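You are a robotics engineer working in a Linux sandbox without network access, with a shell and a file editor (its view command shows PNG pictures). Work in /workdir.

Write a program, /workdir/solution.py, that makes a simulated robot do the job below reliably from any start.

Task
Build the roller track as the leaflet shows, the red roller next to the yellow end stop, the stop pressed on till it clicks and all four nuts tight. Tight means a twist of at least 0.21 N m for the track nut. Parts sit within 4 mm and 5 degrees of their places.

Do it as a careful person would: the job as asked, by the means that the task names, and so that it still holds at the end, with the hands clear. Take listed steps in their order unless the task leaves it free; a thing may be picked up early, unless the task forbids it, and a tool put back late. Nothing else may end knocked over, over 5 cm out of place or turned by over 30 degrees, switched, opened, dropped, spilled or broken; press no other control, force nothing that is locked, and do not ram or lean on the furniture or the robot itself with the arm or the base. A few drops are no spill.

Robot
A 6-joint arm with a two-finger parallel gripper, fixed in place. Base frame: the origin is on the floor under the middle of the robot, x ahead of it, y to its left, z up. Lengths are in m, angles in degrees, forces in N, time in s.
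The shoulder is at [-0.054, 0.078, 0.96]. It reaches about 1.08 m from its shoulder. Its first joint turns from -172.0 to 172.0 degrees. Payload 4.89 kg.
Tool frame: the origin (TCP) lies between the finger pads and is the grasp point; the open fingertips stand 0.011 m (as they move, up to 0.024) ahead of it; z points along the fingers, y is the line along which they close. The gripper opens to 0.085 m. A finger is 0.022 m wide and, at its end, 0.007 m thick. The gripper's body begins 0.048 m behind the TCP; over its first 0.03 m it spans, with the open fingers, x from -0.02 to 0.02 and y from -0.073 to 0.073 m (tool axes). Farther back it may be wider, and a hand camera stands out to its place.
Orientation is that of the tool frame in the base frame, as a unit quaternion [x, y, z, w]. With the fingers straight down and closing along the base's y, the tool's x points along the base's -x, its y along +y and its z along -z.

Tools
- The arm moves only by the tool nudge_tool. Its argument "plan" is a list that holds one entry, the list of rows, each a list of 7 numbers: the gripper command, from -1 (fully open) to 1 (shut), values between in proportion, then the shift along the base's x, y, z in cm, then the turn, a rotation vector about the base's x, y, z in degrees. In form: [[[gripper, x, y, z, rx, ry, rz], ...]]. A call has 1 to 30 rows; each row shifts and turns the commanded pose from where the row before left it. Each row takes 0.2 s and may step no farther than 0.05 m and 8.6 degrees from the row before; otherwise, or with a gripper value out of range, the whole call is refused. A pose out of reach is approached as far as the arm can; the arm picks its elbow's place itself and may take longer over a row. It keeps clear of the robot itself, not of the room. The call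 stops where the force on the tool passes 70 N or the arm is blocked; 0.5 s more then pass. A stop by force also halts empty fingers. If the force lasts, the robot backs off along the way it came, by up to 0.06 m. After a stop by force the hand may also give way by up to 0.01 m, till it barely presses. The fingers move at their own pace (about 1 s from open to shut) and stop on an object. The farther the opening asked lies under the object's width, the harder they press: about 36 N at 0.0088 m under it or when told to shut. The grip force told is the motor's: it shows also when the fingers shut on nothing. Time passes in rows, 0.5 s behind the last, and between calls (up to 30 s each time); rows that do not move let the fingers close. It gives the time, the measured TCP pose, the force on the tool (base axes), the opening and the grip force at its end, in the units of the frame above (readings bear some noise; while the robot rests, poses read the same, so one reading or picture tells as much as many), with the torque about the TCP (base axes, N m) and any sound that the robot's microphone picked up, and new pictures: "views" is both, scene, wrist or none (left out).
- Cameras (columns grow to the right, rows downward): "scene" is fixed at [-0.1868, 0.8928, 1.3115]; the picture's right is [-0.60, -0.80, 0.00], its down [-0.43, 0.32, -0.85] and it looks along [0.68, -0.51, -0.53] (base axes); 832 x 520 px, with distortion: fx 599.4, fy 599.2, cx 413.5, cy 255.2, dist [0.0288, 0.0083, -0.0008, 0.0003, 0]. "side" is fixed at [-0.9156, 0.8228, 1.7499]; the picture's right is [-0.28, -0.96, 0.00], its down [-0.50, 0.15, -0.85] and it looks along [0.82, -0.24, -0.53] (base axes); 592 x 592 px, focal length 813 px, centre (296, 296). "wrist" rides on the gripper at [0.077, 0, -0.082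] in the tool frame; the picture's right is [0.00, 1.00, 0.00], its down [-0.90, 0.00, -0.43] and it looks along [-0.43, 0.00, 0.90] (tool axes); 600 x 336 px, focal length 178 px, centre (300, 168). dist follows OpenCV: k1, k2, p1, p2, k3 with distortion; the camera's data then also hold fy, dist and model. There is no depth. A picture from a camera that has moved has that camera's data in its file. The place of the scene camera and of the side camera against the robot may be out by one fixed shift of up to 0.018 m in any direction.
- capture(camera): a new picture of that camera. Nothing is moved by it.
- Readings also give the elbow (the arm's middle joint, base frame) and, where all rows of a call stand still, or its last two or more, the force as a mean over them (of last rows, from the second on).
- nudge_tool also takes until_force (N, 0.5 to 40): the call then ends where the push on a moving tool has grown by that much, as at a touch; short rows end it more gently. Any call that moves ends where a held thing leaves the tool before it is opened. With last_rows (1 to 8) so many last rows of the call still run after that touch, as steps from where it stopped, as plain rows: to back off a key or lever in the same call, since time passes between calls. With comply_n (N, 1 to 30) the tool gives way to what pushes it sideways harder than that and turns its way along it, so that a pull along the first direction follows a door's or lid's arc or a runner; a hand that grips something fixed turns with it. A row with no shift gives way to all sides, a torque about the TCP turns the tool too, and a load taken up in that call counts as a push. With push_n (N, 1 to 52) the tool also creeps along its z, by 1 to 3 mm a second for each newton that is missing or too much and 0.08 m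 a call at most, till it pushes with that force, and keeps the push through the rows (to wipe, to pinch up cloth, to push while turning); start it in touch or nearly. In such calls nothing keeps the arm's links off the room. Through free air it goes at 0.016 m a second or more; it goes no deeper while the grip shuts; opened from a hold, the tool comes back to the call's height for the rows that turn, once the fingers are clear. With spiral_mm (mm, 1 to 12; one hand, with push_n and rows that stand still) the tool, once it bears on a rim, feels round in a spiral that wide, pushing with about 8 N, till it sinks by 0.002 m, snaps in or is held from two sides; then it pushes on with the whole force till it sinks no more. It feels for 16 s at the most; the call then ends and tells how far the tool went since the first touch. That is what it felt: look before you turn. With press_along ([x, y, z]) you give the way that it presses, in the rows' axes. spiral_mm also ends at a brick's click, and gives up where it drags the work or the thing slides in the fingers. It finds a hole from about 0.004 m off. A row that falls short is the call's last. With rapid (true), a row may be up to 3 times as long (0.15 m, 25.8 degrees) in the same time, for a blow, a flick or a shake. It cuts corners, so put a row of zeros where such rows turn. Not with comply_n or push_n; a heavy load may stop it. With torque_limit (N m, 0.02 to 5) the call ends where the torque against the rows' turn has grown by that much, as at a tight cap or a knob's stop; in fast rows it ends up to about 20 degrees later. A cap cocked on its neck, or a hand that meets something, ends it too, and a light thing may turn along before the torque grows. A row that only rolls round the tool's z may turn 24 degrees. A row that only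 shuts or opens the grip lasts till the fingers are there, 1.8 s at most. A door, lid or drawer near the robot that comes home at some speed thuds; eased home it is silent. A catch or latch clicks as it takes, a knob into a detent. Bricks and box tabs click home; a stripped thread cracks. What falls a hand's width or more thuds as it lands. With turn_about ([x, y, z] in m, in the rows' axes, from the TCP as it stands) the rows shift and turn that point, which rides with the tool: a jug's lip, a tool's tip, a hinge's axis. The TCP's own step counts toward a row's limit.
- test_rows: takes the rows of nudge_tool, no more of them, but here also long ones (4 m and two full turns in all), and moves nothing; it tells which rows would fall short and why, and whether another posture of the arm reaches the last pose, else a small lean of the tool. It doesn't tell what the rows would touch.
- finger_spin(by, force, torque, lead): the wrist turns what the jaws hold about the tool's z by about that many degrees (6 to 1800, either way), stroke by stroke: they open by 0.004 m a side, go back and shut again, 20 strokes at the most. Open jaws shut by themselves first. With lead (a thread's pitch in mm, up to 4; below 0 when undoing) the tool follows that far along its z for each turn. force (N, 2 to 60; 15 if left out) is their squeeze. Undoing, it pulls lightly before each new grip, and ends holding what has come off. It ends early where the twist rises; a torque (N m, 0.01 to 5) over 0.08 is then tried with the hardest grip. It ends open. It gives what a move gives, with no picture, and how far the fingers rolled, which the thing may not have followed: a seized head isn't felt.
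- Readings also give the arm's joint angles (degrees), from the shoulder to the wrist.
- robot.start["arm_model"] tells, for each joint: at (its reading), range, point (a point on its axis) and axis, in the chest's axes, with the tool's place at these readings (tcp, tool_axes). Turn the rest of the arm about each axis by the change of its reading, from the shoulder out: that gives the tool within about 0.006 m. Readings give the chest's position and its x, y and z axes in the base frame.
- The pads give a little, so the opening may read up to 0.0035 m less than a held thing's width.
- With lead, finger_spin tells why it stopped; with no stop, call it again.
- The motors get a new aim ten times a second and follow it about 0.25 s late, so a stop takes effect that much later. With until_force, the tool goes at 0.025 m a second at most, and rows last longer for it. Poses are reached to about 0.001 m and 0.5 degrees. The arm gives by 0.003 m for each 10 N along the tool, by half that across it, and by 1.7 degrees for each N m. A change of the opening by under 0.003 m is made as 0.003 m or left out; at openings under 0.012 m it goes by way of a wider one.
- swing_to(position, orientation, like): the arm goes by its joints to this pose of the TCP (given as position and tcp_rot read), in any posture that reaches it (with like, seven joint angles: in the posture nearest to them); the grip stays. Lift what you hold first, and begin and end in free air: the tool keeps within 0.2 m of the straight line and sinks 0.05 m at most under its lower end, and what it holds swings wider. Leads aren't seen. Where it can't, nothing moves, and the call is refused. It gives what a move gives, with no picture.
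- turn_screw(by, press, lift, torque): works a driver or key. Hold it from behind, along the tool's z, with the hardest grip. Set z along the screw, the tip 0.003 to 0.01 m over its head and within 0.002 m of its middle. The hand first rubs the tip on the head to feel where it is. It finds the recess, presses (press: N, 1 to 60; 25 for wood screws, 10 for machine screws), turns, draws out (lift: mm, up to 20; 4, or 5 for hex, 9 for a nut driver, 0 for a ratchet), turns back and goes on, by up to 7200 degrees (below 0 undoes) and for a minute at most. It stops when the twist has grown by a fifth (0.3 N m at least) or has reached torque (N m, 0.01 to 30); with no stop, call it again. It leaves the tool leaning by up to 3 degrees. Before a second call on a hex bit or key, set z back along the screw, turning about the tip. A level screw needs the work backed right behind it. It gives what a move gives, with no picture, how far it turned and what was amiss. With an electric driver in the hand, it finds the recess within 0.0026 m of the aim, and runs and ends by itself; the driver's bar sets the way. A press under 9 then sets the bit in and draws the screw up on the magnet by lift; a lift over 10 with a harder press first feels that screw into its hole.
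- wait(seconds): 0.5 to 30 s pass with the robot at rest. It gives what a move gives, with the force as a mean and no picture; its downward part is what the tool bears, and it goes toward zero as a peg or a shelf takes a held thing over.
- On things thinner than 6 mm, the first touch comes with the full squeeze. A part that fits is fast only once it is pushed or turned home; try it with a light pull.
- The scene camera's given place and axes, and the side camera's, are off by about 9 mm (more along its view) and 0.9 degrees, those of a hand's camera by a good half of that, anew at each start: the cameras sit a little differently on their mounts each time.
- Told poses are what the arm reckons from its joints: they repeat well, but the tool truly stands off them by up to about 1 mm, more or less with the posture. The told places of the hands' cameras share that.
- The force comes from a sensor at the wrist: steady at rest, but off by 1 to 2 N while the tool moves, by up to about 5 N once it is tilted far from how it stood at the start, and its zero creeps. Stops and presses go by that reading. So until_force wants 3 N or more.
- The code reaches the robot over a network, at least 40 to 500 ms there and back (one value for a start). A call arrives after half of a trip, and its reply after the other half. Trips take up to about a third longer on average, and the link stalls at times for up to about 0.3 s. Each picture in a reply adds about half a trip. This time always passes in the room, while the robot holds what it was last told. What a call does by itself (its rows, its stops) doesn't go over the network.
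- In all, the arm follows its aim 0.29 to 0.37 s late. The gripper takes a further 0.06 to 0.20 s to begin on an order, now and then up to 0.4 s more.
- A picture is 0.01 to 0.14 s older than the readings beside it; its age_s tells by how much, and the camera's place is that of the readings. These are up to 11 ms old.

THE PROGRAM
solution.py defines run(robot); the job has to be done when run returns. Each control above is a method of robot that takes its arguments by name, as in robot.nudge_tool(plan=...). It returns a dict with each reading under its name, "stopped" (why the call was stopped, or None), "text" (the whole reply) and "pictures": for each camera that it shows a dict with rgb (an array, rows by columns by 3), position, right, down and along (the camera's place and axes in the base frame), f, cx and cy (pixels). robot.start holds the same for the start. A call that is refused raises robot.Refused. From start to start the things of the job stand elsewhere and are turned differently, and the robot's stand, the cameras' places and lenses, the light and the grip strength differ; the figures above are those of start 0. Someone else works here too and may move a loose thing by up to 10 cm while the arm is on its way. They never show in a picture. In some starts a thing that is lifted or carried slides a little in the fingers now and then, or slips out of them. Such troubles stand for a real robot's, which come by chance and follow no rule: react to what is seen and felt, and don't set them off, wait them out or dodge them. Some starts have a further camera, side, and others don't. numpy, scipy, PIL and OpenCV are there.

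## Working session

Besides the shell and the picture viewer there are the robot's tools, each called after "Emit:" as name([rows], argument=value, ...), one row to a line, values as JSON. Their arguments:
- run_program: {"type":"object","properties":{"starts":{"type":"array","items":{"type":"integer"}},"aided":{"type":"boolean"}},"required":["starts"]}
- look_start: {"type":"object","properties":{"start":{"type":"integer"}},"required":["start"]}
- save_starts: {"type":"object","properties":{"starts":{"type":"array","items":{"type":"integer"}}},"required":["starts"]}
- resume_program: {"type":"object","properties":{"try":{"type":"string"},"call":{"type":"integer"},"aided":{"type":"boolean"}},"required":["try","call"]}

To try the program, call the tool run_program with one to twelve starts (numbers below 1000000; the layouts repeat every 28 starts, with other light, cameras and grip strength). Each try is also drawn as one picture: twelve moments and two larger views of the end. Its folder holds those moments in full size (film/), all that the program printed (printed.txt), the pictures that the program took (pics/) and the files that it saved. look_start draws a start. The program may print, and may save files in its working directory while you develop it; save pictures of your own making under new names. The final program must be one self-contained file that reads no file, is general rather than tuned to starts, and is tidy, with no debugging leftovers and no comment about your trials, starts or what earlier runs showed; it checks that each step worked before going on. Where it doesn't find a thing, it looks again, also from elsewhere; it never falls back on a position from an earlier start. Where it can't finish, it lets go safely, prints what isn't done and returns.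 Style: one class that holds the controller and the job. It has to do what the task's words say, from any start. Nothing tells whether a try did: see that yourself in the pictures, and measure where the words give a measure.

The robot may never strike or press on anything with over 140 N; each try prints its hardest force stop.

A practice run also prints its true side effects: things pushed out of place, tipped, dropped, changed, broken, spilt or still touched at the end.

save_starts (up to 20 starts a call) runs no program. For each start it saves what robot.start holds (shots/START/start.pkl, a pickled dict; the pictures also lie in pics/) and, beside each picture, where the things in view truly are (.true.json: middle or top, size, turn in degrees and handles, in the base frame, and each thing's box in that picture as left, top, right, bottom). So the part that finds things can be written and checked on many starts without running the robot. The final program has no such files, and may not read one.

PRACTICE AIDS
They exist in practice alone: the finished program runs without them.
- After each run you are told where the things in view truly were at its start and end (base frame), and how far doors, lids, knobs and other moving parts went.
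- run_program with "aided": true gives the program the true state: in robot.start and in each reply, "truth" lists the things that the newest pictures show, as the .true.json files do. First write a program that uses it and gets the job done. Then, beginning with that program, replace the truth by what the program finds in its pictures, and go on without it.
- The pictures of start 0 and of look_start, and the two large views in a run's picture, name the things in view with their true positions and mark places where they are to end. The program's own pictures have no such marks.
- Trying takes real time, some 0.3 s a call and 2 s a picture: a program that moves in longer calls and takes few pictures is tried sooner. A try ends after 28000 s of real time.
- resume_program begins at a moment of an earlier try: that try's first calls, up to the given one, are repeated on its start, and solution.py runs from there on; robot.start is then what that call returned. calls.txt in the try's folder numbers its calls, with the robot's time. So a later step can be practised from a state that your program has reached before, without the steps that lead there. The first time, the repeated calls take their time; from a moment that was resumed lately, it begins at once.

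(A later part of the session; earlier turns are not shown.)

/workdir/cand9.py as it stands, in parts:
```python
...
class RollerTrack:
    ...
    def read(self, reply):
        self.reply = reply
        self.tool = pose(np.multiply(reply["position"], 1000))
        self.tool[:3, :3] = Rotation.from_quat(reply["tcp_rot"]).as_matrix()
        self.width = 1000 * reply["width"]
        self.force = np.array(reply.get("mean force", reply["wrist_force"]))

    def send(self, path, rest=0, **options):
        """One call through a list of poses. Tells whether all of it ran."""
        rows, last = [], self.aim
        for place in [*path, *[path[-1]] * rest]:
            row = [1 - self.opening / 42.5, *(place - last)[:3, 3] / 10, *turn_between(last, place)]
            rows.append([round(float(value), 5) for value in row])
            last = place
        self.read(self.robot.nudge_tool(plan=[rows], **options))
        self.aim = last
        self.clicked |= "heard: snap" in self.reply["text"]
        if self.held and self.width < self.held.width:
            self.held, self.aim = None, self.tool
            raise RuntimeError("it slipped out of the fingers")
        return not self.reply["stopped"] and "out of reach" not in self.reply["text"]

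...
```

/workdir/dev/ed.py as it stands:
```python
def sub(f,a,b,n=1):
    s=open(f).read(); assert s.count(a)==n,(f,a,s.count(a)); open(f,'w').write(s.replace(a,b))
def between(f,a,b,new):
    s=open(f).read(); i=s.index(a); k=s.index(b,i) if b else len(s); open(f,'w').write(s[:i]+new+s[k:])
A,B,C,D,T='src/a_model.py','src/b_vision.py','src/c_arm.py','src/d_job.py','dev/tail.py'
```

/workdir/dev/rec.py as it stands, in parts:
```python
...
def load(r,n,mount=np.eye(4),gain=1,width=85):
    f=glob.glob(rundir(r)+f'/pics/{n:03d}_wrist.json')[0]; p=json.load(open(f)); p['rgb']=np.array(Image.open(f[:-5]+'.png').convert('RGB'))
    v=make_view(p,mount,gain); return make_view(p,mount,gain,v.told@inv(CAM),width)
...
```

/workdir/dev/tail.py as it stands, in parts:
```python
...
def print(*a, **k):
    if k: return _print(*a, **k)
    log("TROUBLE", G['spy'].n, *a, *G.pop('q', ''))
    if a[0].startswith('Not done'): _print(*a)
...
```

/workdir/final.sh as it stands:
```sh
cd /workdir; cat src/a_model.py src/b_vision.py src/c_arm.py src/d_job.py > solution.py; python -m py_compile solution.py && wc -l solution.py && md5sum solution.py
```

```bash
cd /workdir && cat runs/046_start328/printed.txt; echo; sed -n 95,120p runs/046_start328/calls.txt | cut -c1-260; for r in runs/04[3-6]_*; do echo "$r: $(grep -c . $r/printed.txt) $(grep -i 'Fitting\|Not done' $r/printed.txt | tr '\n' '|' | cut -c1-300)"; done
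```

```text
Fitting a rail: it slipped out of the fingers.
Fitting a rail: it slipped out of the fingers.
Fitting a nut: no loose nut is in sight.
Fitting a nut: no loose nut is in sight.
Fitting a nut: no loose nut is in sight.
Fitting a nut: no loose nut is in sight.
Fitting a nut: no loose nut is in sight.
Fitting a nut: no loose nut is in sight.
Fitting a nut: no loose nut is in sight.
Fitting a nut: no loose nut is in sight.
Fitting a nut: no loose nut is in sight.
Fitting a nut: no loose nut is in sight.
Fitting a nut: no loose nut is in sight.
Fitting a nut: no loose nut is in sight.
Not done, as a nut could not be fitted. Still to be fitted: 1 x nut, 1 x stop

95 209.9 s nudge_tool
96 218.4 s nudge_tool
97 222.4 s nudge_tool
98 226.5 s nudge_tool
99 230.5 s nudge_tool
100 234.5 s nudge_tool
101 268.9 s nudge_tool
102 270.4 s nudge_tool
103 271.6 s nudge_tool
104 273.4 s nudge_tool
105 275.1 s nudge_tool
106 279.8 s nudge_tool
107 281.8 s nudge_tool
108 283.7 s nudge_tool
109 287.1 s nudge_tool
110 288.6 s nudge_tool
111 289.7 s nudge_tool
112 291.6 s nudge_tool
113 293.1 s nudge_tool
114 294.0 s nudge_tool
115 295.1 s nudge_tool
116 296.0 s nudge_tool
117 297.6 s nudge_tool
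118 300.9 s nudge_tool
119 301.8 s nudge_tool
120 303.3 s nudge_tool
runs/043_start292: 1 Fitting a stop: the stop is not where it was seen.|
runs/043_start293: 1 Fitting a rail: the rail is not where it was seen.|
runs/043_start294: 2 Fitting a rail: it slipped out of the fingers.|Fitting a rail: the stop is not where it was seen.|
runs/043_start295: 4 Fitting a bar: it slipped out of the fingers.|Fitting a bar: it slipped out of the fingers.|Fitting a nut: it slipped out of the fingers.|Fitting a nut: it slipped out of the fingers.|
runs/043_start296: 0 
runs/043_start297: 0 
runs/043_start298: 0 
runs/043_start299: 0 
runs/043_start309: 0 
runs/043_start315: 0 
runs/044_start300: 0 
runs/044_start301: 1 Fitting a nut: it slipped out of the fingers.|
runs/044_start302: 0 
runs/044_start303: 0 
runs/044_start304: 3 Fitting a rail: it slipped out of the fingers.|Fitting a rail: it slipped out of the fingers.|Fitting a rail: it slipped out of the fingers.|
runs/044_start305: 0 
runs/044_start306: 1 Fitting a stop: the gripper can't get at the stop.|
runs/044_start307: 5 Fitting a bar: it slipped out of the fingers.|Fitting a stop: it slipped out of the fingers.|Fitting a stop: something is in the way to the stop.|Fitting a stop: something is in the way to the stop.|Fitting a stop: the gripper can't get at the stop.|
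runs/044_start308: 0 
runs/044_start325: 1 Fitting a rail: the nut is not where it was seen.|
runs/045_start310: 0 
runs/045_start311: 1 Fitting a bar: it slipped out of the fingers.|
runs/045_start312: 1 Fitting a rail: the fingers did not shut on the rail.|
runs/045_start313: 0 
runs/045_start314: 1 Fitting a stop: it slipped out of the fingers.|
runs/045_start316: 0 
runs/045_start317: 13 Fitting a stop: it slipped out of the fingers.|Fitting a stop: no loose stop is in sight.|Fitting a stop: no loose stop is in sight.|Fitting a stop: no loose stop is in sight.|Fitting a stop: no loose stop is in sight.|Fitting a stop: no loose stop is in sight.|Fitting a stop: no loose stop is in si
runs/045_start318: 0 
runs/045_start319: 3 Fitting a rail: the fingers did not shut on the stop.|Fitting a stop: it slipped out of the fingers.|Fitting a stop: the stop is not where it was seen.|
runs/045_start320: 1 Fitting a rail: the fingers did not shut on the nut.|
runs/046_start321: 0 
runs/046_start322: 1 Fitting a bar: it slipped out of the fingers.|
runs/046_start323: 0 
runs/046_start324: 0 
runs/046_start326: 0 
runs/046_start327: 3 Fitting a rail: it slipped out of the fingers.|Fitting a bar: the bar hangs askew in the fingers.|Fitting a bar: the bar does not go in.|
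runs/046_start328: 15 Fitting a rail: it slipped out of the fingers.|Fitting a rail: it slipped out of the fingers.|Fitting a nut: no loose nut is in sight.|Fitting a nut: no loose nut is in sight.|Fitting a nut: no loose nut is in sight.|Fitting a nut: no loose nut is in sight.|Fitting a nut: no loose nut is in sight.|F
runs/046_start329: 0 
runs/046_start330: 0 
runs/046_start331: 0 
runs/046_start332: 0 
runs/046_start345: 2 Fitting a rail: it slipped out of the fingers.|Fitting a rail: it slipped out of the fingers.|
```

```bash
cd /workdir && cat > solution.py <<'EOF'
def run(robot):
    print(robot.start["text"][:900])
    for name in ("scene", "wrist"):
        reply = robot.capture(camera=name)
        print(name, [(t.get("name"), t.get("middle")) for t in reply.get("truth", []) if "nut" in str(t.get("name"))])
EOF
python - <<'EOF'
import json,glob
for n in (104,113):
    f=glob.glob(f'/workdir/runs/046_start328/pics/{n}_wrist.json')[0]
    print(n,json.load(open(f))['position'])
EOF
ls runs/046_start328/pics | grep png | tr '\n' ' ' | cut -c1-900
```

```text
104 [0.6427, -0.1858, 0.907]
113 [0.6254, 0.2076, 1.0893]
000_scene.png 000_side.png 000_wrist.png 002_wrist.png 004_wrist.png 005_wrist.png 006_wrist.png 008_wrist.png 009_wrist.png 011_wrist.png 012_wrist.png 014_wrist.png 015_wrist.png 017_wrist.png 018_wrist.png 020_wrist.png 023_wrist.png 031_wrist.png 035_wrist.png 036_wrist.png 044_wrist.png 049_wrist.png 052_wrist.png 055_wrist.png 058_wrist.png 074_wrist.png 089_wrist.png 104_wrist.png 113_wrist.png 114_wrist.png 115_wrist.png 117_wrist.png 118_wrist.png 119_wrist.png 121_wrist.png 122_wrist.png 123_wrist.png 125_wrist.png 128_wrist.png 134_wrist.png 137_wrist.png 144_wrist.png 148_wrist.png 149_wrist.png 154_wrist.png 160_wrist.png 161_wrist.png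 162_wrist.png 163_wrist.png 164_wrist.png 165_wrist.png 167_wrist.png 168_wrist.png 169_wrist.png 170_wrist.png 172_wrist.png 174_wrist.png 175_wrist.png 177_wrist.png 178_wrist.png 179_wrist.png 182_wrist.png 183_wrist.png 185_wrist.png 195_w
```

Emit:
resume_program(try="046_start328", call=109, aided=true)

```text
start 328: the program ran to its end; ended at 287 s after 2 calls; force stops 0; side effects: track nut3 on the floor; picture: runs/047_start328/film.png
truly, at the start (base frame, m): track bed middle [0.923, -0.216, 0.769], turned 92.0 degrees; side rail middle [0.849, -0.41, 0.755], turned -3.0 degrees; keeper bar middle [0.871, -0.543, 0.755], turned -8.0 degrees; side rail middle [0.825, -0.468, 0.755], turned 2.0 degrees; keeper bar middle [0.863, -0.599, 0.755], turned -8.0 degrees; track roller middle [0.901, 0.137, 0.76], turned -124.0 degrees; track roller middle [0.877, 0.101, 0.76], turned -124.0 degrees; track roller middle [0.853, 0.065, 0.76], turned -124.0 degrees; track roller middle [0.972, 0.245, 0.76], turned -124.0 degrees; track roller middle [0.948, 0.209, 0.76], turned -124.0 degrees; brake roller middle [0.925, 0.173, 0.76], turned -124.0 degrees; track nut middle [0.754, -0.061, 0.748], turned -68.0 degrees; track nut middle [0.695, 0.03, 0.748], turned -171.0 degrees; track nut middle [0.717, -0.11, 0.748], turned -176.0 degrees; track nut middle [0.717, -0.213, 0.748], turned -15.0 degrees; end stop middle [0.773, -0.29, 0.771], turned 2.0 degrees
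truly, at the end (base frame, m): track bed middle [0.799, -0.219, 0.769], turned 92.0 degrees; side rail middle [0.71, -0.223, 0.763], turned -88.0 degrees; keeper bar middle [0.871, -0.543, 0.755], turned -8.0 degrees; side rail middle [0.825, -0.468, 0.755], turned 2.0 degrees; keeper bar middle [0.863, -0.599, 0.755], turned -8.0 degrees; track roller middle [0.901, 0.137, 0.76], turned -124.0 degrees; track roller middle [0.877, 0.101, 0.76], turned -124.0 degrees; track roller middle [0.853, 0.065, 0.76], turned -124.0 degrees; track roller middle [0.972, 0.245, 0.76], turned -124.0 degrees; track roller middle [0.948, 0.209, 0.76], turned -124.0 degrees; brake roller middle [0.925, 0.173, 0.76], turned -124.0 degrees; track nut middle [0.715, 0.091, 0.748], turned -38.0 degrees; track nut middle [0.695, 0.03, 0.748], turned -171.0 degrees; track nut middle [0.758, 0.019, 0.748], turned -148.0 degrees; track nut middle [0.193, -0.133, 0.014], turned -97.0 degrees; end stop middle [0.713, 0.162, 0.771], turned 104.0 degrees
time: 287.1
position: [0.8225, -0.468, 0.8548]
tcp_rot: [-0.017, 1.0, -0.002, 0.001]
wrist_force: [0.5, -0.4, -0.5]
ft_torque: [0.06, 0.08, 0.0]
width: 0.0315
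grasp_force: 0.0
joint angles: [-40.1, 67.4, 0.0, 26.5, 94.1, 90.1, -42.0]
elbow: [0.365, -0.2478, 1.123]
joints allow a turn about the tool's z of: [210.0, -130.0]
chest position: [-0.0001, -0.0, 0.96]
chest axes: [[1.0, -0.0001, 0.0], [0.0001, 1.0, 0.0], [0.0, 0.0, 1.0]]
scene [('track nut', None), ('track nut', None), ('track nut', None), ('track nut', None)]
wrist [('track nut', None), ('track nut', None), ('track nut', None), ('track nut', None)]
```

```bash
cd /workdir && cp cand9.py /tmp/keep9.py; cat runs/046_start328/pics/104_wrist.json; echo; head -3 runs/046_start328/calls.txt; sed -n 50,96p runs/046_start328/calls.txt | tr '\n' ';' | sed 's/ s nudge_tool//g'; echo; python - <<'EOF'
import json,glob
for f in sorted(glob.glob('/workdir/runs/046_start328/pics/*_wrist.json'))[12:48]:
    j=json.load(open(f)); print(f[-14:-11],j['position'], end=' | ')
EOF
```

```text
{"position": [0.6427, -0.1858, 0.907], "right": [0.358, 0.9338, 0.004], "down": [0.8427, -0.3249, 0.4293], "along": [0.4022, -0.1503, -0.9031], "f": 177.5, "cx": 300.0, "cy": 168.0, "age_s": 0.019}
1 2.5 s nudge_tool
2 6.6 s nudge_tool
3 8.9 s nudge_tool
50 134.9;51 136.3;52 138.1;53 139.8;54 140.7;55 142.6;56 144.9;57 146.4;58 147.4;59 149.1;60 150.8;61 151.7;62 153.7;63 155.4;64 156.7;65 158.8;66 160.3;67 161.3;68 162.6;69 163.8;70 165.3;71 166.6;72 168.2;73 169.9;74 170.8;75 172.7;76 174.7;77 175.9;78 178.0;79 179.5;80 180.4;81 181.9;82 184.3;83 185.8;84 187.1;85 188.7;86 190.4;87 191.4;88 193.7;89 195.8;90 196.7;91 199.6;92 202.2;93 204.8;94 207.2;95 209.9;96 218.4;
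018 [0.6359, -0.4245, 1.0894] | 020 [0.7139, -0.5338, 1.1184] | 023 [0.7719, -0.4054, 0.9219] | 031 [0.7712, -0.4046, 0.9375] | 035 [0.8316, -0.1418, 0.9454] | 036 [0.8323, -0.1406, 0.9214] | 044 [0.8332, -0.1415, 0.907] | 049 [0.8336, -0.1412, 0.894] | 052 [0.8335, -0.1412, 0.8664] | 055 [0.8328, -0.1406, 0.9566] | 058 [0.7697, -0.2135, 0.9532] | 074 [0.6428, -0.082, 0.9063] | 089 [0.6775, -0.0475, 0.9068] | 104 [0.6427, -0.1858, 0.907] | 113 [0.6254, 0.2076, 1.0893] | 114 [0.7925, 0.0103, 1.153] | 115 [0.629, -0.1912, 1.0889] | 117 [0.752, -0.3583, 1.1429] | 118 [0.6331, -0.592, 1.0897] | 119 [0.6731, -0.6134, 0.9802] | 121 [0.8626, -0.2876, 1.0087] | 122 [0.6682, -0.3131, 0.9801] | 123 [0.8911, -0.0115, 1.021] | 125 [0.6665, -0.0131, 0.9799] | 128 [0.8317, -0.1427, 0.9354] | 134 [0.701, -0.1456, 0.9644] | 137 [0.7451, -0.4694, 0.9213] | 144 [0.7475, -0.469, 0.9387] | 148 [0.8836, -0.1408, 0.9462] | 149 [0.8828, -0.1393, 0.923] | 154 [0.8837, -0.1403, 0.9091] | 160 [0.7039, -0.5058, 1.1181] | 161 [0.6313, -0.3914, 1.0892] | 162 [0.7783, -0.1807, 1.1516] | 163 [0.6283, 0.0088, 1.0886] | 164 [0.7745, 0.2003, 1.1509] | 
```

```bash
cd /workdir && cat > solution.py <<'EOF'
def run(robot):
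    print(robot.start["text"][:420])
    robot.capture(camera="wrist")
    robot.capture(camera="scene")
EOF
```

```text
(no output)
```

Emit:
resume_program(try="046_start328", call=90)

```text
start 328: the program ran to its end; ended at 197 s after 2 calls; force stops 0; side effects: track nut3 on the floor; picture: runs/048_start328/film.png
truly, at the start (base frame, m): track bed middle [0.923, -0.216, 0.769], turned 92.0 degrees; side rail middle [0.849, -0.41, 0.755], turned -3.0 degrees; keeper bar middle [0.871, -0.543, 0.755], turned -8.0 degrees; side rail middle [0.825, -0.468, 0.755], turned 2.0 degrees; keeper bar middle [0.863, -0.599, 0.755], turned -8.0 degrees; track roller middle [0.901, 0.137, 0.76], turned -124.0 degrees; track roller middle [0.877, 0.101, 0.76], turned -124.0 degrees; track roller middle [0.853, 0.065, 0.76], turned -124.0 degrees; track roller middle [0.972, 0.245, 0.76], turned -124.0 degrees; track roller middle [0.948, 0.209, 0.76], turned -124.0 degrees; brake roller middle [0.925, 0.173, 0.76], turned -124.0 degrees; track nut middle [0.754, -0.061, 0.748], turned -68.0 degrees; track nut middle [0.695, 0.03, 0.748], turned -171.0 degrees; track nut middle [0.717, -0.11, 0.748], turned -176.0 degrees; track nut middle [0.717, -0.213, 0.748], turned -15.0 degrees; end stop middle [0.773, -0.29, 0.771], turned 2.0 degrees
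truly, at the end (base frame, m): track bed middle [0.923, -0.216, 0.769], turned 92.0 degrees; side rail middle [0.836, -0.219, 0.763], turned -88.0 degrees; keeper bar middle [0.871, -0.543, 0.755], turned -8.0 degrees; side rail middle [0.825, -0.468, 0.755], turned 2.0 degrees; keeper bar middle [0.863, -0.599, 0.755], turned -8.0 degrees; track roller middle [0.901, 0.137, 0.76], turned -124.0 degrees; track roller middle [0.877, 0.101, 0.76], turned -124.0 degrees; track roller middle [0.853, 0.065, 0.76], turned -124.0 degrees; track roller middle [0.972, 0.245, 0.76], turned -124.0 degrees; track roller middle [0.948, 0.209, 0.76], turned -124.0 degrees; brake roller middle [0.925, 0.173, 0.76], turned -124.0 degrees; track nut middle [0.715, 0.091, 0.748], turned -38.0 degrees; track nut middle [0.695, 0.03, 0.748], turned -171.0 degrees; track nut middle [0.758, 0.019, 0.748], turned -148.0 degrees; track nut middle [0.198, -0.119, 0.015], turned -96.0 degrees; end stop middle [0.713, 0.162, 0.771], turned 104.0 degrees
time: 196.7
position: [0.7924, -0.0335, 0.8894]
tcp_rot: [0.038, 0.999, -0.003, 0.0]
wrist_force: [-0.2, -0.2, -0.4]
ft_torque: [0.04, -0.03, 0.0]
width: 0.0
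grasp_force: 34.9
joint angles: [-13.0, 38.4, 0.0, 76.0, 114.4, 90.3, -8.7]
elbow: [0.319, -0.0528, 1.293]
joints allow a turn about the tool's z of: [180.0, -160.0]
chest position: [-0.0002, -0.0, 0.96]
chest axes: [[1.0, 0.0, 0.0001], [0.0, 1.0, 0.0], [-0.0001
```

```bash
cd /workdir && sh final.sh && md5sum cand9.py && for r in runs/0[2-4]*; do n=$(grep -ci 'slipped' $r/printed.txt 2>/dev/null); d=$(grep 'Not done' $r/printed.txt 2>/dev/null | cut -c1-90); if [ -n "$d" ]; then echo "$r slips=$n $d :: $(grep -v 'Not done' $r/printed.txt | grep Fitting | sort | uniq -c | sort -rn | head -2 | tr -s ' ' | tr '\n' '|' | cut -c1-150)"; fi; done; echo; echo tries: $(ls -d runs/03* runs/04[0-6]* | wc -l); cat runs/03*/printed.txt runs/04[0-6]*/printed.txt | grep -i slipped | sort | uniq -c
```

```text
1830 solution.py
78040990fb28cd2e456b3e762d7f8acd  solution.py
78040990fb28cd2e456b3e762d7f8acd  cand9.py
runs/022_start120 slips=0 Not done, as a rail could not be fitted. Still to be fitted: 1 x rail, 5 x roller, 1 x red :: 
runs/022_start121 slips=0 Not done, as a bar could not be fitted. Still to be fitted: 1 x bar, 4 x nut, 1 x stop :: 
runs/022_start123 slips=0 Not done, as a nut could not be fitted. Still to be fitted: 2 x nut, 1 x stop :: 
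runs/022_start124 slips=0 Not done, as a roller could not be fitted. Still to be fitted: 1 x roller, 1 x red roller, :: 
runs/023_start126 slips=0 Not done, as a rail could not be fitted. Still to be fitted: 1 x rail, 5 x roller, 1 x red :: 
runs/023_start129 slips=0 Not done, as a rail could not be fitted. Still to be fitted: 1 x rail, 5 x roller, 1 x red :: 
runs/023_start130 slips=0 Not done, as the fingers did not shut on the rail. Still to be fitted: 1 x rail, 5 x rolle :: 
runs/025_start140 slips=0 Not done, as a nut could not be fitted. Still to be fitted: 1 x nut, 1 x stop :: 
runs/025_start141 slips=0 Not done, as a nut could not be fitted. Still to be fitted: 1 x nut, 1 x stop :: 
runs/026_start201 slips=1 Not done, as a nut could not be fitted. Still to be fitted: 1 x nut, 1 x stop ::  15 Fitting a nut: something is in the way to the nut.| 1 Fitting a rail: it slipped out of the fingers.|
runs/030_start209 slips=0 Not done, as a roller could not be fitted. Still to be fitted: 1 x roller, 1 x red roller, :: 
runs/031_start223 slips=2 Not done, as a stop could not be fitted. Still to be fitted: 1 x stop ::  10 Fitting a stop: the track is not where it was seen.| 1 Fitting a stop: the stop is not where it was seen.|
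runs/035_start145 slips=1 Not done, as it slipped out of the fingers. Still to be fitted: 1 x rail, 5 x roller, 1 x  :: 
runs/035_start223 slips=1 Not done, as it slipped out of the fingers. Still to be fitted: 1 x rail, 5 x roller, 1 x  :: 
runs/042_start287 slips=2 Not done, as a bar could not be fitted. Still to be fitted: 1 x bar, 4 x nut, 1 x stop ::  12 Fitting a bar: the bar is not where it was seen.| 2 Fitting a rail: it slipped out of the fingers.|
runs/045_start317 slips=1 Not done, as a stop could not be fitted. Still to be fitted: 1 x stop ::  11 Fitting a stop: no loose stop is in sight.| 1 Fitting a stop: it slipped out of the fingers.|
runs/046_start328 slips=2 Not done, as a nut could not be fitted. Still to be fitted: 1 x nut, 1 x stop ::  12 Fitting a nut: no loose nut is in sight.| 2 Fitting a rail: it slipped out of the fingers.|

tries: 109
      6 Fitting a bar: it slipped out of the fingers.
      4 Fitting a nut: it slipped out of the fingers.
     23 Fitting a rail: it slipped out of the fingers.
     14 Fitting a stop: it slipped out of the fingers.
      2 Not done, as it slipped out of the fingers. Still to be fitted: 1 x rail, 5 x roller, 1 x red roller, 2 x bar, 4 x nut, 1 x stop
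```

```bash
cd /workdir && python - <<'EOF'
exec(open('dev/ed.py').read())
sub(C,'''            self.held, self.aim = None, self.tool
            raise RuntimeError("it slipped out of the fingers")''','''            kind, self.held, self.aim = self.held.kind, None, self.tool
            raise RuntimeError(f"the {kind} slipped out of the fingers")''')
EOF
sh final.sh && diff cand9.py solution.py; awk 'length>100' solution.py | wc -l; cp solution.py cand10.py; cp -r src src_bak13
```

```text
1830 solution.py
72405b2161e0aded241a148e68f05116  solution.py
898,899c898,899
<             self.held, self.aim = None, self.tool
<             raise RuntimeError("it slipped out of the fingers")
---
>             kind, self.held, self.aim = self.held.kind, None, self.tool
>             raise RuntimeError(f"the {kind} slipped out of the fingers")
0
```

Emit:
run_program(starts=[333,334,335,336,337,338,339,340,341,342,343,344])

```text
start 333: the program ran to its end; ended at 2056 s after 657 calls; force stops 0; side effects: track nut0 on the floor; picture: runs/049_start333/film.png
truly, at the start (base frame, m): track bed middle [0.929, -0.077, 0.769], turned -93.0 degrees; side rail middle [0.891, -0.308, 0.755], turned 4.0 degrees; keeper bar middle [0.903, -0.46, 0.755], turned -4.0 degrees; side rail middle [0.922, -0.367, 0.755], turned -4.0 degrees; keeper bar middle [0.898, -0.516, 0.755], turned -4.0 degrees; track roller middle [0.859, 0.236, 0.76], turned -100.0 degrees; track roller middle [0.852, 0.193, 0.76], turned -100.0 degrees; track roller middle [0.845, 0.151, 0.76], turned -100.0 degrees; track roller middle [0.88, 0.363, 0.76], turned -100.0 degrees; track roller middle [0.873, 0.32, 0.76], turned -100.0 degrees; brake roller middle [0.866, 0.278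, 0.76], turned -100.0 degrees; track nut middle [0.773, 0.033, 0.748], turned -103.0 degrees; track nut middle [0.705, 0.063, 0.748], turned -117.0 degrees; track nut middle [0.736, -0.08, 0.748], turned 104.0 degrees; track nut middle [0.708, -0.021, 0.748], turned -112.0 degrees; end stop middle [0.702, -0.194, 0.749], turned -61.0 degrees
truly, at the end (base frame, m): track bed middle [0.856, -0.072, 0.769], turned -93.0 degrees; side rail middle [0.767, -0.066, 0.763], turned -93.0 degrees; keeper bar middle [0.943, -0.078, 0.781], turned -93.0 degrees; side rail middle [0.943, -0.076, 0.763], turned -93.0 degrees; keeper bar middle [0.769, -0.068, 0.781], turned -93.0 degrees; track roller middle [0.857, -0.051, 0.772], turned -93.0 degrees; track roller middle [0.86, -0.006, 0.772], turned -93.0 degrees; track roller middle [0.862, 0.036, 0.772], turned -93.0 degrees; track roller middle [0.853, -0.135, 0.772], turned -93.0 degrees; track roller middle [0.854, -0.092, 0.772], turned -93.0 degrees; brake roller middle [0.85, -0.178, 0.772], turned -93.0 degrees; track nut middle [3.392, 0.711, 0.014], turned -34.0 degrees; track nut middle [0.951, 0.059, 0.792], turned -79.0 degrees; track nut middle [0.76, -0.203, 0.792], turned -8.0 degrees; track nut middle [0.776, 0.069, 0.792], turned 2.0 degrees; end stop middle [0.703, -0.392, 0.749], turned -46.0 degrees
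Fitting a rail: the nut slipped out of the fingers.
Fitting a bar: the bar slipped out of the fingers.
Fitting a nut: no loose nut is in sight.
Fitting a nut: no loose nut is in sight.
Fitting a nut: no loose nut is in sight.
Fitting a nut: no loose nut is in sight.
Fitting a nut: no loose nut is in sight.
Fitting a nut: no loose nut is in sight.
Fitting a nut: no loose nut is in sight.
Fitting a nut: no loose nut is in sight.
Fitting a nut: no loose nut is in sight.
Fitting a nut: no loose nut is in sight.
Fitting a nut: no loose nut is in sight.
Fitting a nut: no loose nut is in sight.
Not done, as a nut could not be fitted. Still to be fitted: 1 x nut, 1 x stop

start 334: the program ran to its end; ended at 1170 s after 506 calls; force stops 0; side effects: none; picture: runs/049_start334/film.png
truly, at the start (base frame, m): track bed middle [0.575, -0.476, 0.769], turned -134.0 degrees; side rail middle [0.387, -0.603, 0.755], turned -45.0 degrees; keeper bar middle [0.287, -0.706, 0.755], turned -42.0 degrees; side rail middle [0.462, -0.769, 0.755], turned -48.0 degrees; keeper bar middle [0.249, -0.748, 0.755], turned -42.0 degrees; track roller middle [0.809, -0.266, 0.76], turned -146.0 degrees; track roller middle [0.773, -0.29, 0.76], turned -146.0 degrees; track roller middle [0.738, -0.313, 0.76], turned -146.0 degrees; track roller middle [0.916, -0.194, 0.76], turned -146.0 degrees; track roller middle [0.881, -0.218, 0.76], turned -146.0 degrees; brake roller middle [0.845, -0.242, 0.76], turned -146.0 degrees; track nut middle [0.605, -0.233, 0.748], turned 174.0 degrees; track nut middle [0.51, -0.29, 0.748], turned -127.0 degrees; track nut middle [0.376, -0.364, 0.748], turned 66.0 degrees; track nut middle [0.326, -0.42, 0.748], turned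 -1.0 degrees; end stop middle [0.383, -0.473, 0.749], turned -39.0 degrees
truly, at the end (base frame, m): track bed middle [0.575, -0.476, 0.769], turned -134.0 degrees; side rail middle [0.512, -0.415, 0.763], turned -134.0 degrees; keeper bar middle [0.639, -0.537, 0.781], turned -134.0 degrees; side rail middle [0.638, -0.537, 0.763], turned -134.0 degrees; keeper bar middle [0.512, -0.415, 0.781], turned -134.0 degrees; track roller middle [0.591, -0.46, 0.772], turned -134.0 degrees; track roller middle [0.62, -0.429, 0.772], turned -134.0 degrees; track roller middle [0.65, -0.398, 0.772], turned -134.0 degrees; track roller middle [0.53, -0.521, 0.772], turned -134.0 degrees; track roller middle [0.56, -0.49, 0.772], turned -134.0 degrees; brake roller middle [0.5, -0.553, 0.772], turned -134.0 degrees; track nut middle [0.606, -0.317, 0.792], turned -92.0 degrees; track nut middle [0.733, -0.439, 0.792], turned -93.0 degrees; track nut middle [0.417, -0.513, 0.792], turned -54.0 degrees; track nut middle [0.544, -0.635, 0.792], turned -61.0 degrees; end stop middle [0.477, -0.577, 0.779], turned 46.0 degrees
Fitting a stop: the gripper can't get at the stop.

start 335: the program ran to its end; ended at 1161 s after 552 calls; force stops 0; side effects: none; picture: runs/049_start335/film.png
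truly, at the start (base frame, m): track bed middle [0.922, -0.085, 0.769], turned -87.0 degrees; side rail middle [0.891, -0.29, 0.755], turned 3.0 degrees; keeper bar middle [0.947, -0.386, 0.755], turned 7.0 degrees; side rail middle [0.846, -0.594, 0.755], turned 8.0 degrees; keeper bar middle [0.954, -0.441, 0.755], turned 7.0 degrees; track roller middle [0.81, 0.229, 0.76], turned -65.0 degrees; track roller middle [0.828, 0.19, 0.76], turned -65.0 degrees; track roller middle [0.846, 0.152, 0.76], turned -65.0 degrees; track roller middle [0.755, 0.346, 0.76], turned -65.0 degrees; track roller middle [0.773, 0.307, 0.76], turned -65.0 degrees; brake roller middle [0.791, 0.268, 0.76], turned -65.0 degrees; track nut middle [0.681, 0.058, 0.748], turned 21.0 degrees; track nut middle [0.738, 0.012, 0.748], turned -34.0 degrees; track nut middle [0.753, -0.061, 0.748], turned -32.0 degrees; track nut middle [0.682, -0.085, 0.748], turned 100.0 degrees; end stop middle [0.724, -0.186, 0.749], turned -89.0 degrees
truly, at the end (base frame, m): track bed middle [0.839, -0.1, 0.769], turned -87.0 degrees; side rail middle [0.75, -0.104, 0.763], turned -87.0 degrees; keeper bar middle [0.926, -0.096, 0.781], turned -88.0 degrees; side rail middle [0.926, -0.096, 0.763], turned -87.0 degrees; keeper bar middle [0.751, -0.105, 0.781], turned -88.0 degrees; track roller middle [0.837, -0.078, 0.772], turned -88.0 degrees; track roller middle [0.836, -0.035, 0.772], turned -87.0 degrees; track roller middle [0.833, 0.008, 0.772], turned -87.0 degrees; track roller middle [0.841, -0.163, 0.772], turned -87.0 degrees; track roller middle [0.84, -0.12, 0.772], turned -87.0 degrees; brake roller middle [0.843, -0.207, 0.772], turned -87.0 degrees; track nut middle [0.92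, 0.04, 0.792], turned 64.0 degrees; track nut middle [0.745, 0.032, 0.792], turned 68.0 degrees; track nut middle [0.933, -0.232, 0.792], turned -75.0 degrees; track nut middle [0.757, -0.24, 0.792], turned -9.0 degrees; end stop middle [0.845, -0.241, 0.779], turned -88.0 degrees
Fitting a rail: the nut is not where it was seen.

start 336: the program ran to its end; ended at 1171 s after 510 calls; force stops 0; side effects: none; picture: runs/049_start336/film.png
truly, at the start (base frame, m): track bed middle [0.651, 0.454, 0.769], turned -44.0 degrees; side rail middle [0.785, 0.286, 0.755], turned 50.0 degrees; keeper bar middle [0.857, 0.122, 0.755], turned 49.0 degrees; side rail middle [0.753, 0.184, 0.755], turned 45.0 degrees; keeper bar middle [0.899, 0.085, 0.755], turned 49.0 degrees; track roller middle [0.351, 0.632, 0.76], turned -52.0 degrees; track roller middle [0.377, 0.598, 0.76], turned -52.0 degrees; track roller middle [0.403, 0.564, 0.76], turned -52.0 degrees; track roller middle [0.272, 0.735, 0.76], turned -52.0 degrees; track roller middle [0.299, 0.7, 0.76], turned -52.0 degrees; brake roller middle [0.325, 0.666, 0.76], turned -52.0 degrees; track nut middle [0.442, 0.423, 0.748], turned -175.0 degrees; track nut middle [0.413, 0.367, 0.748], turned 21.0 degrees; track nut middle [0.507, 0.303, 0.748], turned -45.0 degrees; track nut middle [0.496, 0.401, 0.748], turned -24.0 degrees; end stop middle [0.593, 0.234, 0.749], turned 152.0 degrees
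truly, at the end (base frame, m): track bed middle [0.65, 0.454, 0.769], turned -43.0 degrees; side rail middle [0.59, 0.391, 0.763], turned -43.0 degrees; keeper bar middle [0.71, 0.518, 0.781], turned -43.0 degrees; side rail middle [0.71, 0.518, 0.763], turned -43.0 degrees; keeper bar middle [0.59, 0.389, 0.781], turned -43.0 degrees; track roller middle [0.634, 0.468, 0.772], turned -43.0 degrees; track roller middle [0.602, 0.499, 0.772], turned -43.0 degrees; track roller middle [0.571, 0.528, 0.772], turned -43.0 degrees; track roller middle [0.696, 0.411, 0.772], turned -43.0 degrees; track roller middle [0.664, 0.439, 0.772], turned -43.0 degrees; brake roller middle [0.727, 0.381, 0.772], turned -43.0 degrees; track nut middle [0.611, 0.611, 0.792], turned -134.0 degrees; track nut middle [0.809, 0.425, 0.792], turned -54.0 degrees; track nut middle [0.689, 0.296, 0.792], turned -165.0 degrees; track nut middle [0.491, 0.483, 0.792], turned 105.0 degrees; end stop middle [0.753, 0.357, 0.779], turned -43.0 degrees

start 337: the program ran to its end; ended at 1214 s after 548 calls; force stops 0; side effects: none; picture: runs/049_start337/film.png
truly, at the start (base frame, m): track bed middle [0.728, 0.504, 0.769], turned -42.0 degrees; side rail middle [0.812, 0.297, 0.755], turned 48.0 degrees; keeper bar middle [0.997, 0.28, 0.755], turned 45.0 degrees; side rail middle [0.898, 0.311, 0.755], turned 45.0 degrees; keeper bar middle [1.037, 0.241, 0.755], turned 45.0 degrees; track roller middle [0.45, 0.734, 0.76], turned -17.0 degrees; track roller middle [0.491, 0.721, 0.76], turned -17.0 degrees; track roller middle [0.532, 0.708, 0.76], turned -17.0 degrees; track roller middle [0.327, 0.772, 0.76], turned -17.0 degrees; track roller middle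 [0.368, 0.76, 0.76], turned -17.0 degrees; brake roller middle [0.409, 0.747, 0.76], turned -17.0 degrees; track nut middle [0.482, 0.469, 0.748], turned -27.0 degrees; track nut middle [0.389, 0.476, 0.748], turned -28.0 degrees; track nut middle [0.55, 0.433, 0.748], turned -29.0 degrees; track nut middle [0.633, 0.377, 0.748], turned 120.0 degrees; end stop middle [0.687, 0.295, 0.749], turned -87.0 degrees
truly, at the end (base frame, m): track bed middle [0.688, 0.468, 0.769], turned -43.0 degrees; side rail middle [0.627, 0.403, 0.763], turned -43.0 degrees; keeper bar middle [0.747, 0.533, 0.781], turned -43.0 degrees; side rail middle [0.747, 0.533, 0.763], turned -43.0 degrees; keeper bar middle [0.629, 0.404, 0.781], turned -43.0 degrees; track roller middle [0.672, 0.483, 0.772], turned -43.0 degrees; track roller middle [0.639, 0.513, 0.772], turned -43.0 degrees; track roller middle [0.608, 0.541, 0.772], turned -42.0 degrees; track roller middle [0.734, 0.426, 0.772], turned -43.0 degrees; track roller middle [0.702, 0.454, 0.772], turned -43.0 degrees; brake roller middle [0.766, 0.396, 0.772], turned -43.0 degrees; track nut middle [0.528, 0.496, 0.792], turned 81.0 degrees; track nut middle [0.847, 0.441, 0.792], turned -103.0 degrees; track nut middle [0.728, 0.311, 0.792], turned -152.0 degrees; track nut middle [0.647, 0.625, 0.792], turned -169.0 degrees; end stop middle [0.791, 0.373, 0.779], turned -43.0 degrees
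Fitting a rail: the stop slipped out of the fingers.

start 338: the program ran to its end; ended at 1265 s after 570 calls; force stops 0; side effects: none; picture: runs/049_start338/film.png
truly, at the start (base frame, m): track bed middle [0.664, 0.551, 0.769], turned -37.0 degrees; side rail middle [0.799, 0.366, 0.755], turned 52.0 degrees; keeper bar middle [0.956, 0.288, 0.755], turned 69.0 degrees; side rail middle [0.841, 0.313, 0.755], turned 46.0 degrees; keeper bar middle [1.008, 0.268, 0.755], turned 69.0 degrees; track roller middle [0.41, 0.778, 0.76], turned -25.0 degrees; track roller middle [0.449, 0.76, 0.76], turned -25.0 degrees; track roller middle [0.488, 0.742, 0.76], turned -25.0 degrees; track roller middle [0.293, 0.833, 0.76], turned -25.0 degrees; track roller middle [0.332, 0.815, 0.76], turned -25.0 degrees; brake roller middle [0.371, 0.797, 0.76], turned -25.0 degrees; track nut middle [0.453, 0.546, 0.748], turned -44.0 degrees; track nut middle [0.383, 0.511, 0.748], turned 156.0 degrees; track nut middle [0.499, 0.469, 0.748], turned -84.0 degrees; track nut middle [0.439, 0.437, 0.748], turned 82.0 degrees; end stop middle [0.581, 0.299, 0.749], turned 86.0 degrees
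truly, at the end (base frame, m): track bed middle [0.641, 0.521, 0.769], turned -37.0 degrees; side rail middle [0.587, 0.451, 0.763], turned -38.0 degrees; keeper bar middle [0.694, 0.591, 0.781], turned -37.0 degrees; side rail middle [0.694, 0.591, 0.763], turned -37.0 degrees; keeper bar middle [0.588, 0.451, 0.781], turned -37.0 degrees; track roller middle [0.624, 0.535, 0.772], turned -38.0 degrees; track roller middle [0.589, 0.56, 0.772], turned -37.0 degrees; track roller middle [0.555, 0.587, 0.772], turned -37.0 degrees; track roller middle [0.692, 0.483, 0.772], turned -37.0 degrees; track roller middle [0.658, 0.509, 0.772], turned -37.0 degrees; brake roller middle [0.726, 0.456, 0.772], turned -37.0 degrees; track nut middle [0.587, 0.674, 0.792], turned 20.0 degrees; track nut middle [0.48, 0.534, 0.792], turned -104.0 degrees; track nut middle [0.803, 0.508, 0.792], turned -37.0 degrees; track nut middle [0.696, 0.368, 0.792], turned -47.0 degrees; end stop middle [0.753, 0.435, 0.779], turned 143.0 degrees
Fitting a nut: the nut slipped out of the fingers.

start 339: the program ran to its end; ended at 1093 s after 485 calls; force stops 0; side effects: none; picture: runs/049_start339/film.png
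truly, at the start (base frame, m): track bed middle [0.701, 0.423, 0.769], turned -44.0 degrees; side rail middle [0.81, 0.243, 0.755], turned 39.0 degrees; keeper bar middle [0.919, 0.145, 0.755], turned 27.0 degrees; side rail middle [0.847, 0.191, 0.755], turned 46.0 degrees; keeper bar middle [0.944, 0.095, 0.755], turned 27.0 degrees; track roller middle [0.471, 0.642, 0.76], turned -36.0 degrees; track roller middle [0.506, 0.616, 0.76], turned -36.0 degrees; track roller middle [0.54, 0.591, 0.76], turned -36.0 degrees; track roller middle [0.367, 0.719, 0.76], turned -36.0 degrees; track roller middle [0.402, 0.693, 0.76], turned -36.0 degrees; brake roller middle [0.437, 0.668, 0.76], turned -36.0 degrees; track nut middle [0.47, 0.428, 0.748], turned -90.0 degrees; track nut middle [0.442, 0.367, 0.748], turned -19.0 degrees; track nut middle [0.604, 0.325, 0.748], turned 146.0 degrees; track nut middle [0.518, 0.352, 0.748], turned -120.0 degrees; end stop middle [0.587, 0.212, 0.749], turned 35.0 degrees
truly, at the end (base frame, m): track bed middle [0.701, 0.423, 0.769], turned -44.0 degrees; side rail middle [0.64, 0.36, 0.763], turned -44.0 degrees; keeper bar middle [0.761, 0.487, 0.781], turned -44.0 degrees; side rail middle [0.762, 0.486, 0.763], turned -44.0 degrees; keeper bar middle [0.64, 0.36, 0.781], turned -44.0 degrees; track roller middle [0.685, 0.438, 0.772], turned -44.0 degrees; track roller middle [0.654, 0.468, 0.772], turned -44.0 degrees; track roller middle [0.623, 0.498, 0.772], turned -44.0 degrees; track roller middle [0.747, 0.378, 0.772], turned -44.0 degrees; track roller middle [0.716, 0.409, 0.772], turned -44.0 degrees; brake roller middle [0.778, 0.349, 0.772], turned -44.0 degrees; track nut middle [0.664, 0.581, 0.792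], turned -42.0 degrees; track nut middle [0.86, 0.392, 0.792], turned -81.0 degrees; track nut middle [0.542, 0.454, 0.792], turned -80.0 degrees; track nut middle [0.738, 0.265, 0.792], turned 114.0 degrees; end stop middle [0.802, 0.325, 0.779], turned 136.0 degrees

start 340: the program ran to its end; ended at 1234 s after 549 calls; force stops 0; side effects: none; picture: runs/049_start340/film.png
truly, at the start (base frame, m): track bed middle [0.944, -0.029, 0.769], turned 98.0 degrees; side rail middle [0.919, -0.297, 0.755], turned 6.0 degrees; keeper bar middle [0.898, -0.375, 0.755], turned 0.0 degrees; side rail middle [0.849, -0.504, 0.755], turned -4.0 degrees; keeper bar middle [0.898, -0.431, 0.755], turned 0.0 degrees; track roller middle [0.804, 0.287, 0.76], turned -73.0 degrees; track roller middle [0.816, 0.246, 0.76], turned -73.0 degrees; track roller middle [0.828, 0.204, 0.76], turned -73.0 degrees; track roller middle [0.766, 0.41, 0.76], turned -73.0 degrees; track roller middle [0.779, 0.369, 0.76], turned -73.0 degrees; brake roller middle [0.791, 0.328, 0.76], turned -73.0 degrees; track nut middle [0.678, 0.092, 0.748], turned -68.0 degrees; track nut middle [0.777, 0.076, 0.748], turned 110.0 degrees; track nut middle [0.779, 0.0, 0.748], turned -177.0 degrees; track nut middle [0.775, -0.052, 0.748], turned 161.0 degrees; end stop middle [0.708, -0.141, 0.749], turned 120.0 degrees
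truly, at the end (base frame, m): track bed middle [0.841, -0.044, 0.769], turned 97.0 degrees; side rail middle [0.753, -0.056, 0.763], turned -83.0 degrees; keeper bar middle [0.929, -0.032, 0.781], turned -83.0 degrees; side rail middle [0.929, -0.033, 0.763], turned -83.0 degrees; keeper bar middle [0.754, -0.055, 0.781], turned -83.0 degrees; track roller middle [0.844, -0.066, 0.772], turned -83.0 degrees; track roller middle [0.849, -0.109, 0.772], turned -83.0 degrees; track roller middle [0.855, -0.151, 0.772], turned -83.0 degrees; track roller middle [0.832, 0.02, 0.772], turned -83.0 degrees; track roller middle [0.838, -0.024, 0.772], turned -83.0 degrees; brake roller middle [0.828, 0.062, 0.772], turned -83.0 degrees; track nut middle [0.946, -0.168, 0.792], turned -136.0 degrees; track nut middle [0.911, 0.102, 0.792], turned 165.0 degrees; track nut middle [0.771, -0.19, 0.792], turned 65.0 degrees; track nut middle [0.736, 0.08, 0.792], turned -71.0 degrees; end stop middle [0.823, 0.096, 0.779], turned -83.0 degrees

start 341: the program ran to its end; ended at 1262 s after 533 calls; force stops 0; side effects: none; picture: runs/049_start341/film.png
truly, at the start (base frame, m): track bed middle [0.734, 0.467, 0.769], turned 135.0 degrees; side rail middle [0.856, 0.29, 0.755], turned 54.0 degrees; keeper bar middle [0.922, 0.141, 0.755], turned 32.0 degrees; side rail middle [0.853, 0.195, 0.755], turned 48.0 degrees; keeper bar middle [0.952, 0.094, 0.755], turned 32.0 degrees; track roller middle [0.491, 0.672, 0.76], turned -29.0 degrees; track roller middle [0.528, 0.651, 0.76], turned -29.0 degrees; track roller middle [0.566, 0.63, 0.76], turned -29.0 degrees; track roller middle [0.378, 0.735, 0.76], turned -29.0 degrees; track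 roller middle [0.416, 0.714, 0.76], turned -29.0 degrees; brake roller middle [0.453, 0.693, 0.76], turned -29.0 degrees; track nut middle [0.49, 0.422, 0.748], turned 127.0 degrees; track nut middle [0.556, 0.429, 0.748], turned 134.0 degrees; track nut middle [0.528, 0.293, 0.748], turned -19.0 degrees; track nut middle [0.601, 0.344, 0.748], turned -118.0 degrees; end stop middle [0.631, 0.254, 0.749], turned -101.0 degrees
truly, at the end (base frame, m): track bed middle [0.707, 0.44, 0.769], turned 135.0 degrees; side rail middle [0.645, 0.378, 0.763], turned -45.0 degrees; keeper bar middle [0.77, 0.502, 0.781], turned -45.0 degrees; side rail middle [0.771, 0.502, 0.763], turned -45.0 degrees; keeper bar middle [0.645, 0.379, 0.781], turned -45.0 degrees; track roller middle [0.722, 0.425, 0.772], turned -45.0 degrees; track roller middle [0.754, 0.394, 0.772], turned -45.0 degrees; track roller middle [0.783, 0.364, 0.772], turned -45.0 degrees; track roller middle [0.661, 0.486, 0.772], turned -45.0 degrees; track roller middle [0.694, 0.456, 0.772], turned -45.0 degrees; brake roller middle [0.632, 0.516, 0.772], turned -45.0 degrees; track nut middle [0.74, 0.282, 0.792], turned -4.0 degrees; track nut middle [0.674, 0.599, 0.792], turned -159.0 degrees; track nut middle [0.549, 0.475, 0.792], turned 108.0 degrees; track nut middle [0.865, 0.406, 0.792], turned -157.0 degrees; end stop middle [0.608, 0.541, 0.779], turned 135.0 degrees
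Fitting a rail: the rail is not where it was seen.
Fitting a nut: the nut did not get tight.

start 342: the program ran to its end; ended at 1159 s after 480 calls; force stops 0; side effects: none; picture: runs/049_start342/film.png
truly, at the start (base frame, m): track bed middle [0.622, 0.503, 0.769], turned -48.0 degrees; side rail middle [0.787, 0.334, 0.755], turned 47.0 degrees; keeper bar middle [0.839, 0.229, 0.755], turned 55.0 degrees; side rail middle [0.787, 0.274, 0.755], turned 45.0 degrees; keeper bar middle [0.885, 0.197, 0.755], turned 55.0 degrees; track roller middle [0.362, 0.719, 0.76], turned -45.0 degrees; track roller middle [0.392, 0.688, 0.76], turned -45.0 degrees; track roller middle [0.423, 0.658, 0.76], turned -45.0 degrees; track roller middle [0.271, 0.81, 0.76], turned -45.0 degrees; track roller middle [0.301, 0.78, 0.76], turned -45.0 degrees; brake roller middle [0.332, 0.749, 0.76], turned -45.0 degrees; track nut middle [0.359, 0.492, 0.748], turned -175.0 degrees; track nut middle [0.527, 0.366, 0.748], turned -82.0 degrees; track nut middle [0.434, 0.421, 0.748], turned 85.0 degrees; track nut middle [0.504, 0.424, 0.748], turned 130.0 degrees; end stop middle [0.588, 0.206, 0.749], turned -39.0 degrees
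truly, at the end (base frame, m): track bed middle [0.622, 0.503, 0.769], turned -48.0 degrees; side rail middle [0.557, 0.445, 0.763], turned -48.0 degrees; keeper bar middle [0.687, 0.562, 0.781], turned -48.0 degrees; side rail middle [0.687, 0.562, 0.763], turned -48.0 degrees; keeper bar middle [0.557, 0.444, 0.781], turned -48.0 degrees; track roller middle [0.607, 0.519, 0.772], turned -48.0 degrees; track roller middle [0.578, 0.552, 0.772], turned -48.0 degrees; track roller middle [0.549, 0.584, 0.772], turned -48.0 degrees; track roller middle [0.665, 0.456, 0.772], turned -48.0 degrees; track roller middle [0.636, 0.489, 0.772], turned -48.0 degrees; brake roller middle [0.694, 0.424, 0.772], turned -48.0 degrees; track nut middle [0.779, 0.461, 0.792], turned 83.0 degrees; track nut middle [0.596, 0.663, 0.792], turned -37.0 degrees; track nut middle [0.648, 0.343, 0.792], turned -62.0 degrees; track nut middle [0.465, 0.544, 0.792], turned -116.0 degrees; end stop middle [0.717, 0.399, 0.779], turned 132.0 degrees

start 343: the program ran to its end; ended at 1162 s after 485 calls; force stops 0; side effects: none; picture: runs/049_start343/film.png
truly, at the start (base frame, m): track bed middle [0.692, 0.426, 0.769], turned -45.0 degrees; side rail middle [0.853, 0.293, 0.755], turned -144.0 degrees; keeper bar middle [0.984, 0.192, 0.755], turned 34.0 degrees; side rail middle [0.945, 0.295, 0.755], turned 45.0 degrees; keeper bar middle [1.016, 0.146, 0.755], turned 34.0 degrees; track roller middle [0.442, 0.648, 0.76], turned -20.0 degrees; track roller middle [0.482, 0.633, 0.76], turned -20.0 degrees; track roller middle [0.523, 0.619, 0.76], turned -20.0 degrees; track roller middle [0.32, 0.691, 0.76], turned -20.0 degrees; track roller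 middle [0.361, 0.677, 0.76], turned -20.0 degrees; brake roller middle [0.401, 0.662, 0.76], turned -20.0 degrees; track nut middle [0.454, 0.417, 0.748], turned -91.0 degrees; track nut middle [0.528, 0.371, 0.748], turned 113.0 degrees; track nut middle [0.5, 0.317, 0.748], turned 20.0 degrees; track nut middle [0.627, 0.236, 0.748], turned 51.0 degrees; end stop middle [0.679, 0.17, 0.749], turned 134.0 degrees
truly, at the end (base frame, m): track bed middle [0.691, 0.425, 0.769], turned -45.0 degrees; side rail middle [0.629, 0.364, 0.763], turned 135.0 degrees; keeper bar middle [0.753, 0.487, 0.781], turned -45.0 degrees; side rail middle [0.753, 0.488, 0.763], turned -45.0 degrees; keeper bar middle [0.629, 0.363, 0.781], turned -45.0 degrees; track roller middle [0.676, 0.441, 0.772], turned -45.0 degrees; track roller middle [0.645, 0.473, 0.772], turned -45.0 degrees; track roller middle [0.615, 0.502, 0.772], turned -45.0 degrees; track roller middle [0.736, 0.381, 0.772], turned -45.0 degrees; track roller middle [0.706, 0.411, 0.772], turned -45.0 degrees; brake roller middle [0.767, 0.35, 0.772], turned -45.0 degrees; track nut middle [0.725, 0.267, 0.792], turned 146.0 degrees; track nut middle [0.533, 0.459, 0.792], turned -117.0 degrees; track nut middle [0.85, 0.391, 0.792], turned -34.0 degrees; track nut middle [0.657, 0.584, 0.792], turned 115.0 degrees; end stop middle [0.791, 0.326, 0.779], turned -45.0 degrees

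start 344: the program ran to its end; ended at 1251 s after 489 calls; force stops 0; side effects: none; picture: runs/049_start344/film.png
truly, at the start (base frame, m): track bed middle [0.596, 0.46, 0.769], turned -48.0 degrees; side rail middle [0.72, 0.301, 0.755], turned 46.0 degrees; keeper bar middle [0.831, 0.267, 0.755], turned 42.0 degrees; side rail middle [0.755, 0.271, 0.755], turned 46.0 degrees; keeper bar middle [0.868, 0.225, 0.755], turned 42.0 degrees; track roller middle [0.347, 0.695, 0.76], turned -55.0 degrees; track roller middle [0.372, 0.66, 0.76], turned -55.0 degrees; track roller middle [0.396, 0.624, 0.76], turned -55.0 degrees; track roller middle [0.273, 0.801, 0.76], turned -55.0 degrees; track roller middle [0.298, 0.766, 0.76], turned -55.0 degrees; brake roller middle [0.323, 0.73, 0.76], turned -55.0 degrees; track nut middle [0.383, 0.46, 0.748], turned -17.0 degrees; track nut middle [0.297, 0.468, 0.748], turned 160.0 degrees; track nut middle [0.426, 0.354, 0.748], turned -143.0 degrees; track nut middle [0.482, 0.335, 0.748], turned -18.0 degrees; end stop middle [0.549, 0.233, 0.749], turned 130.0 degrees
truly, at the end (base frame, m): track bed middle [0.596, 0.46, 0.769], turned -48.0 degrees; side rail middle [0.53, 0.402, 0.763], turned -48.0 degrees; keeper bar middle [0.661, 0.518, 0.781], turned -48.0 degrees; side rail middle [0.661, 0.518, 0.763], turned -48.0 degrees; keeper bar middle [0.53, 0.402, 0.781], turned -48.0 degrees; track roller middle [0.582, 0.477, 0.772], turned -48.0 degrees; track roller middle [0.552, 0.508, 0.772], turned -48.0 degrees; track roller middle [0.524, 0.541, 0.772], turned -48.0 degrees; track roller middle [0.638, 0.412, 0.772], turned -48.0 degrees; track roller middle [0.609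, 0.444, 0.772], turned -48.0 degrees; brake roller middle [0.667, 0.38, 0.772], turned -49.0 degrees; track nut middle [0.44, 0.503, 0.792], turned 81.0 degrees; track nut middle [0.752, 0.417, 0.792], turned 75.0 degrees; track nut middle [0.62, 0.299, 0.792], turned 82.0 degrees; track nut middle [0.571, 0.62, 0.792], turned 24.0 degrees; end stop middle [0.69, 0.354, 0.779], turned -49.0 degrees
```

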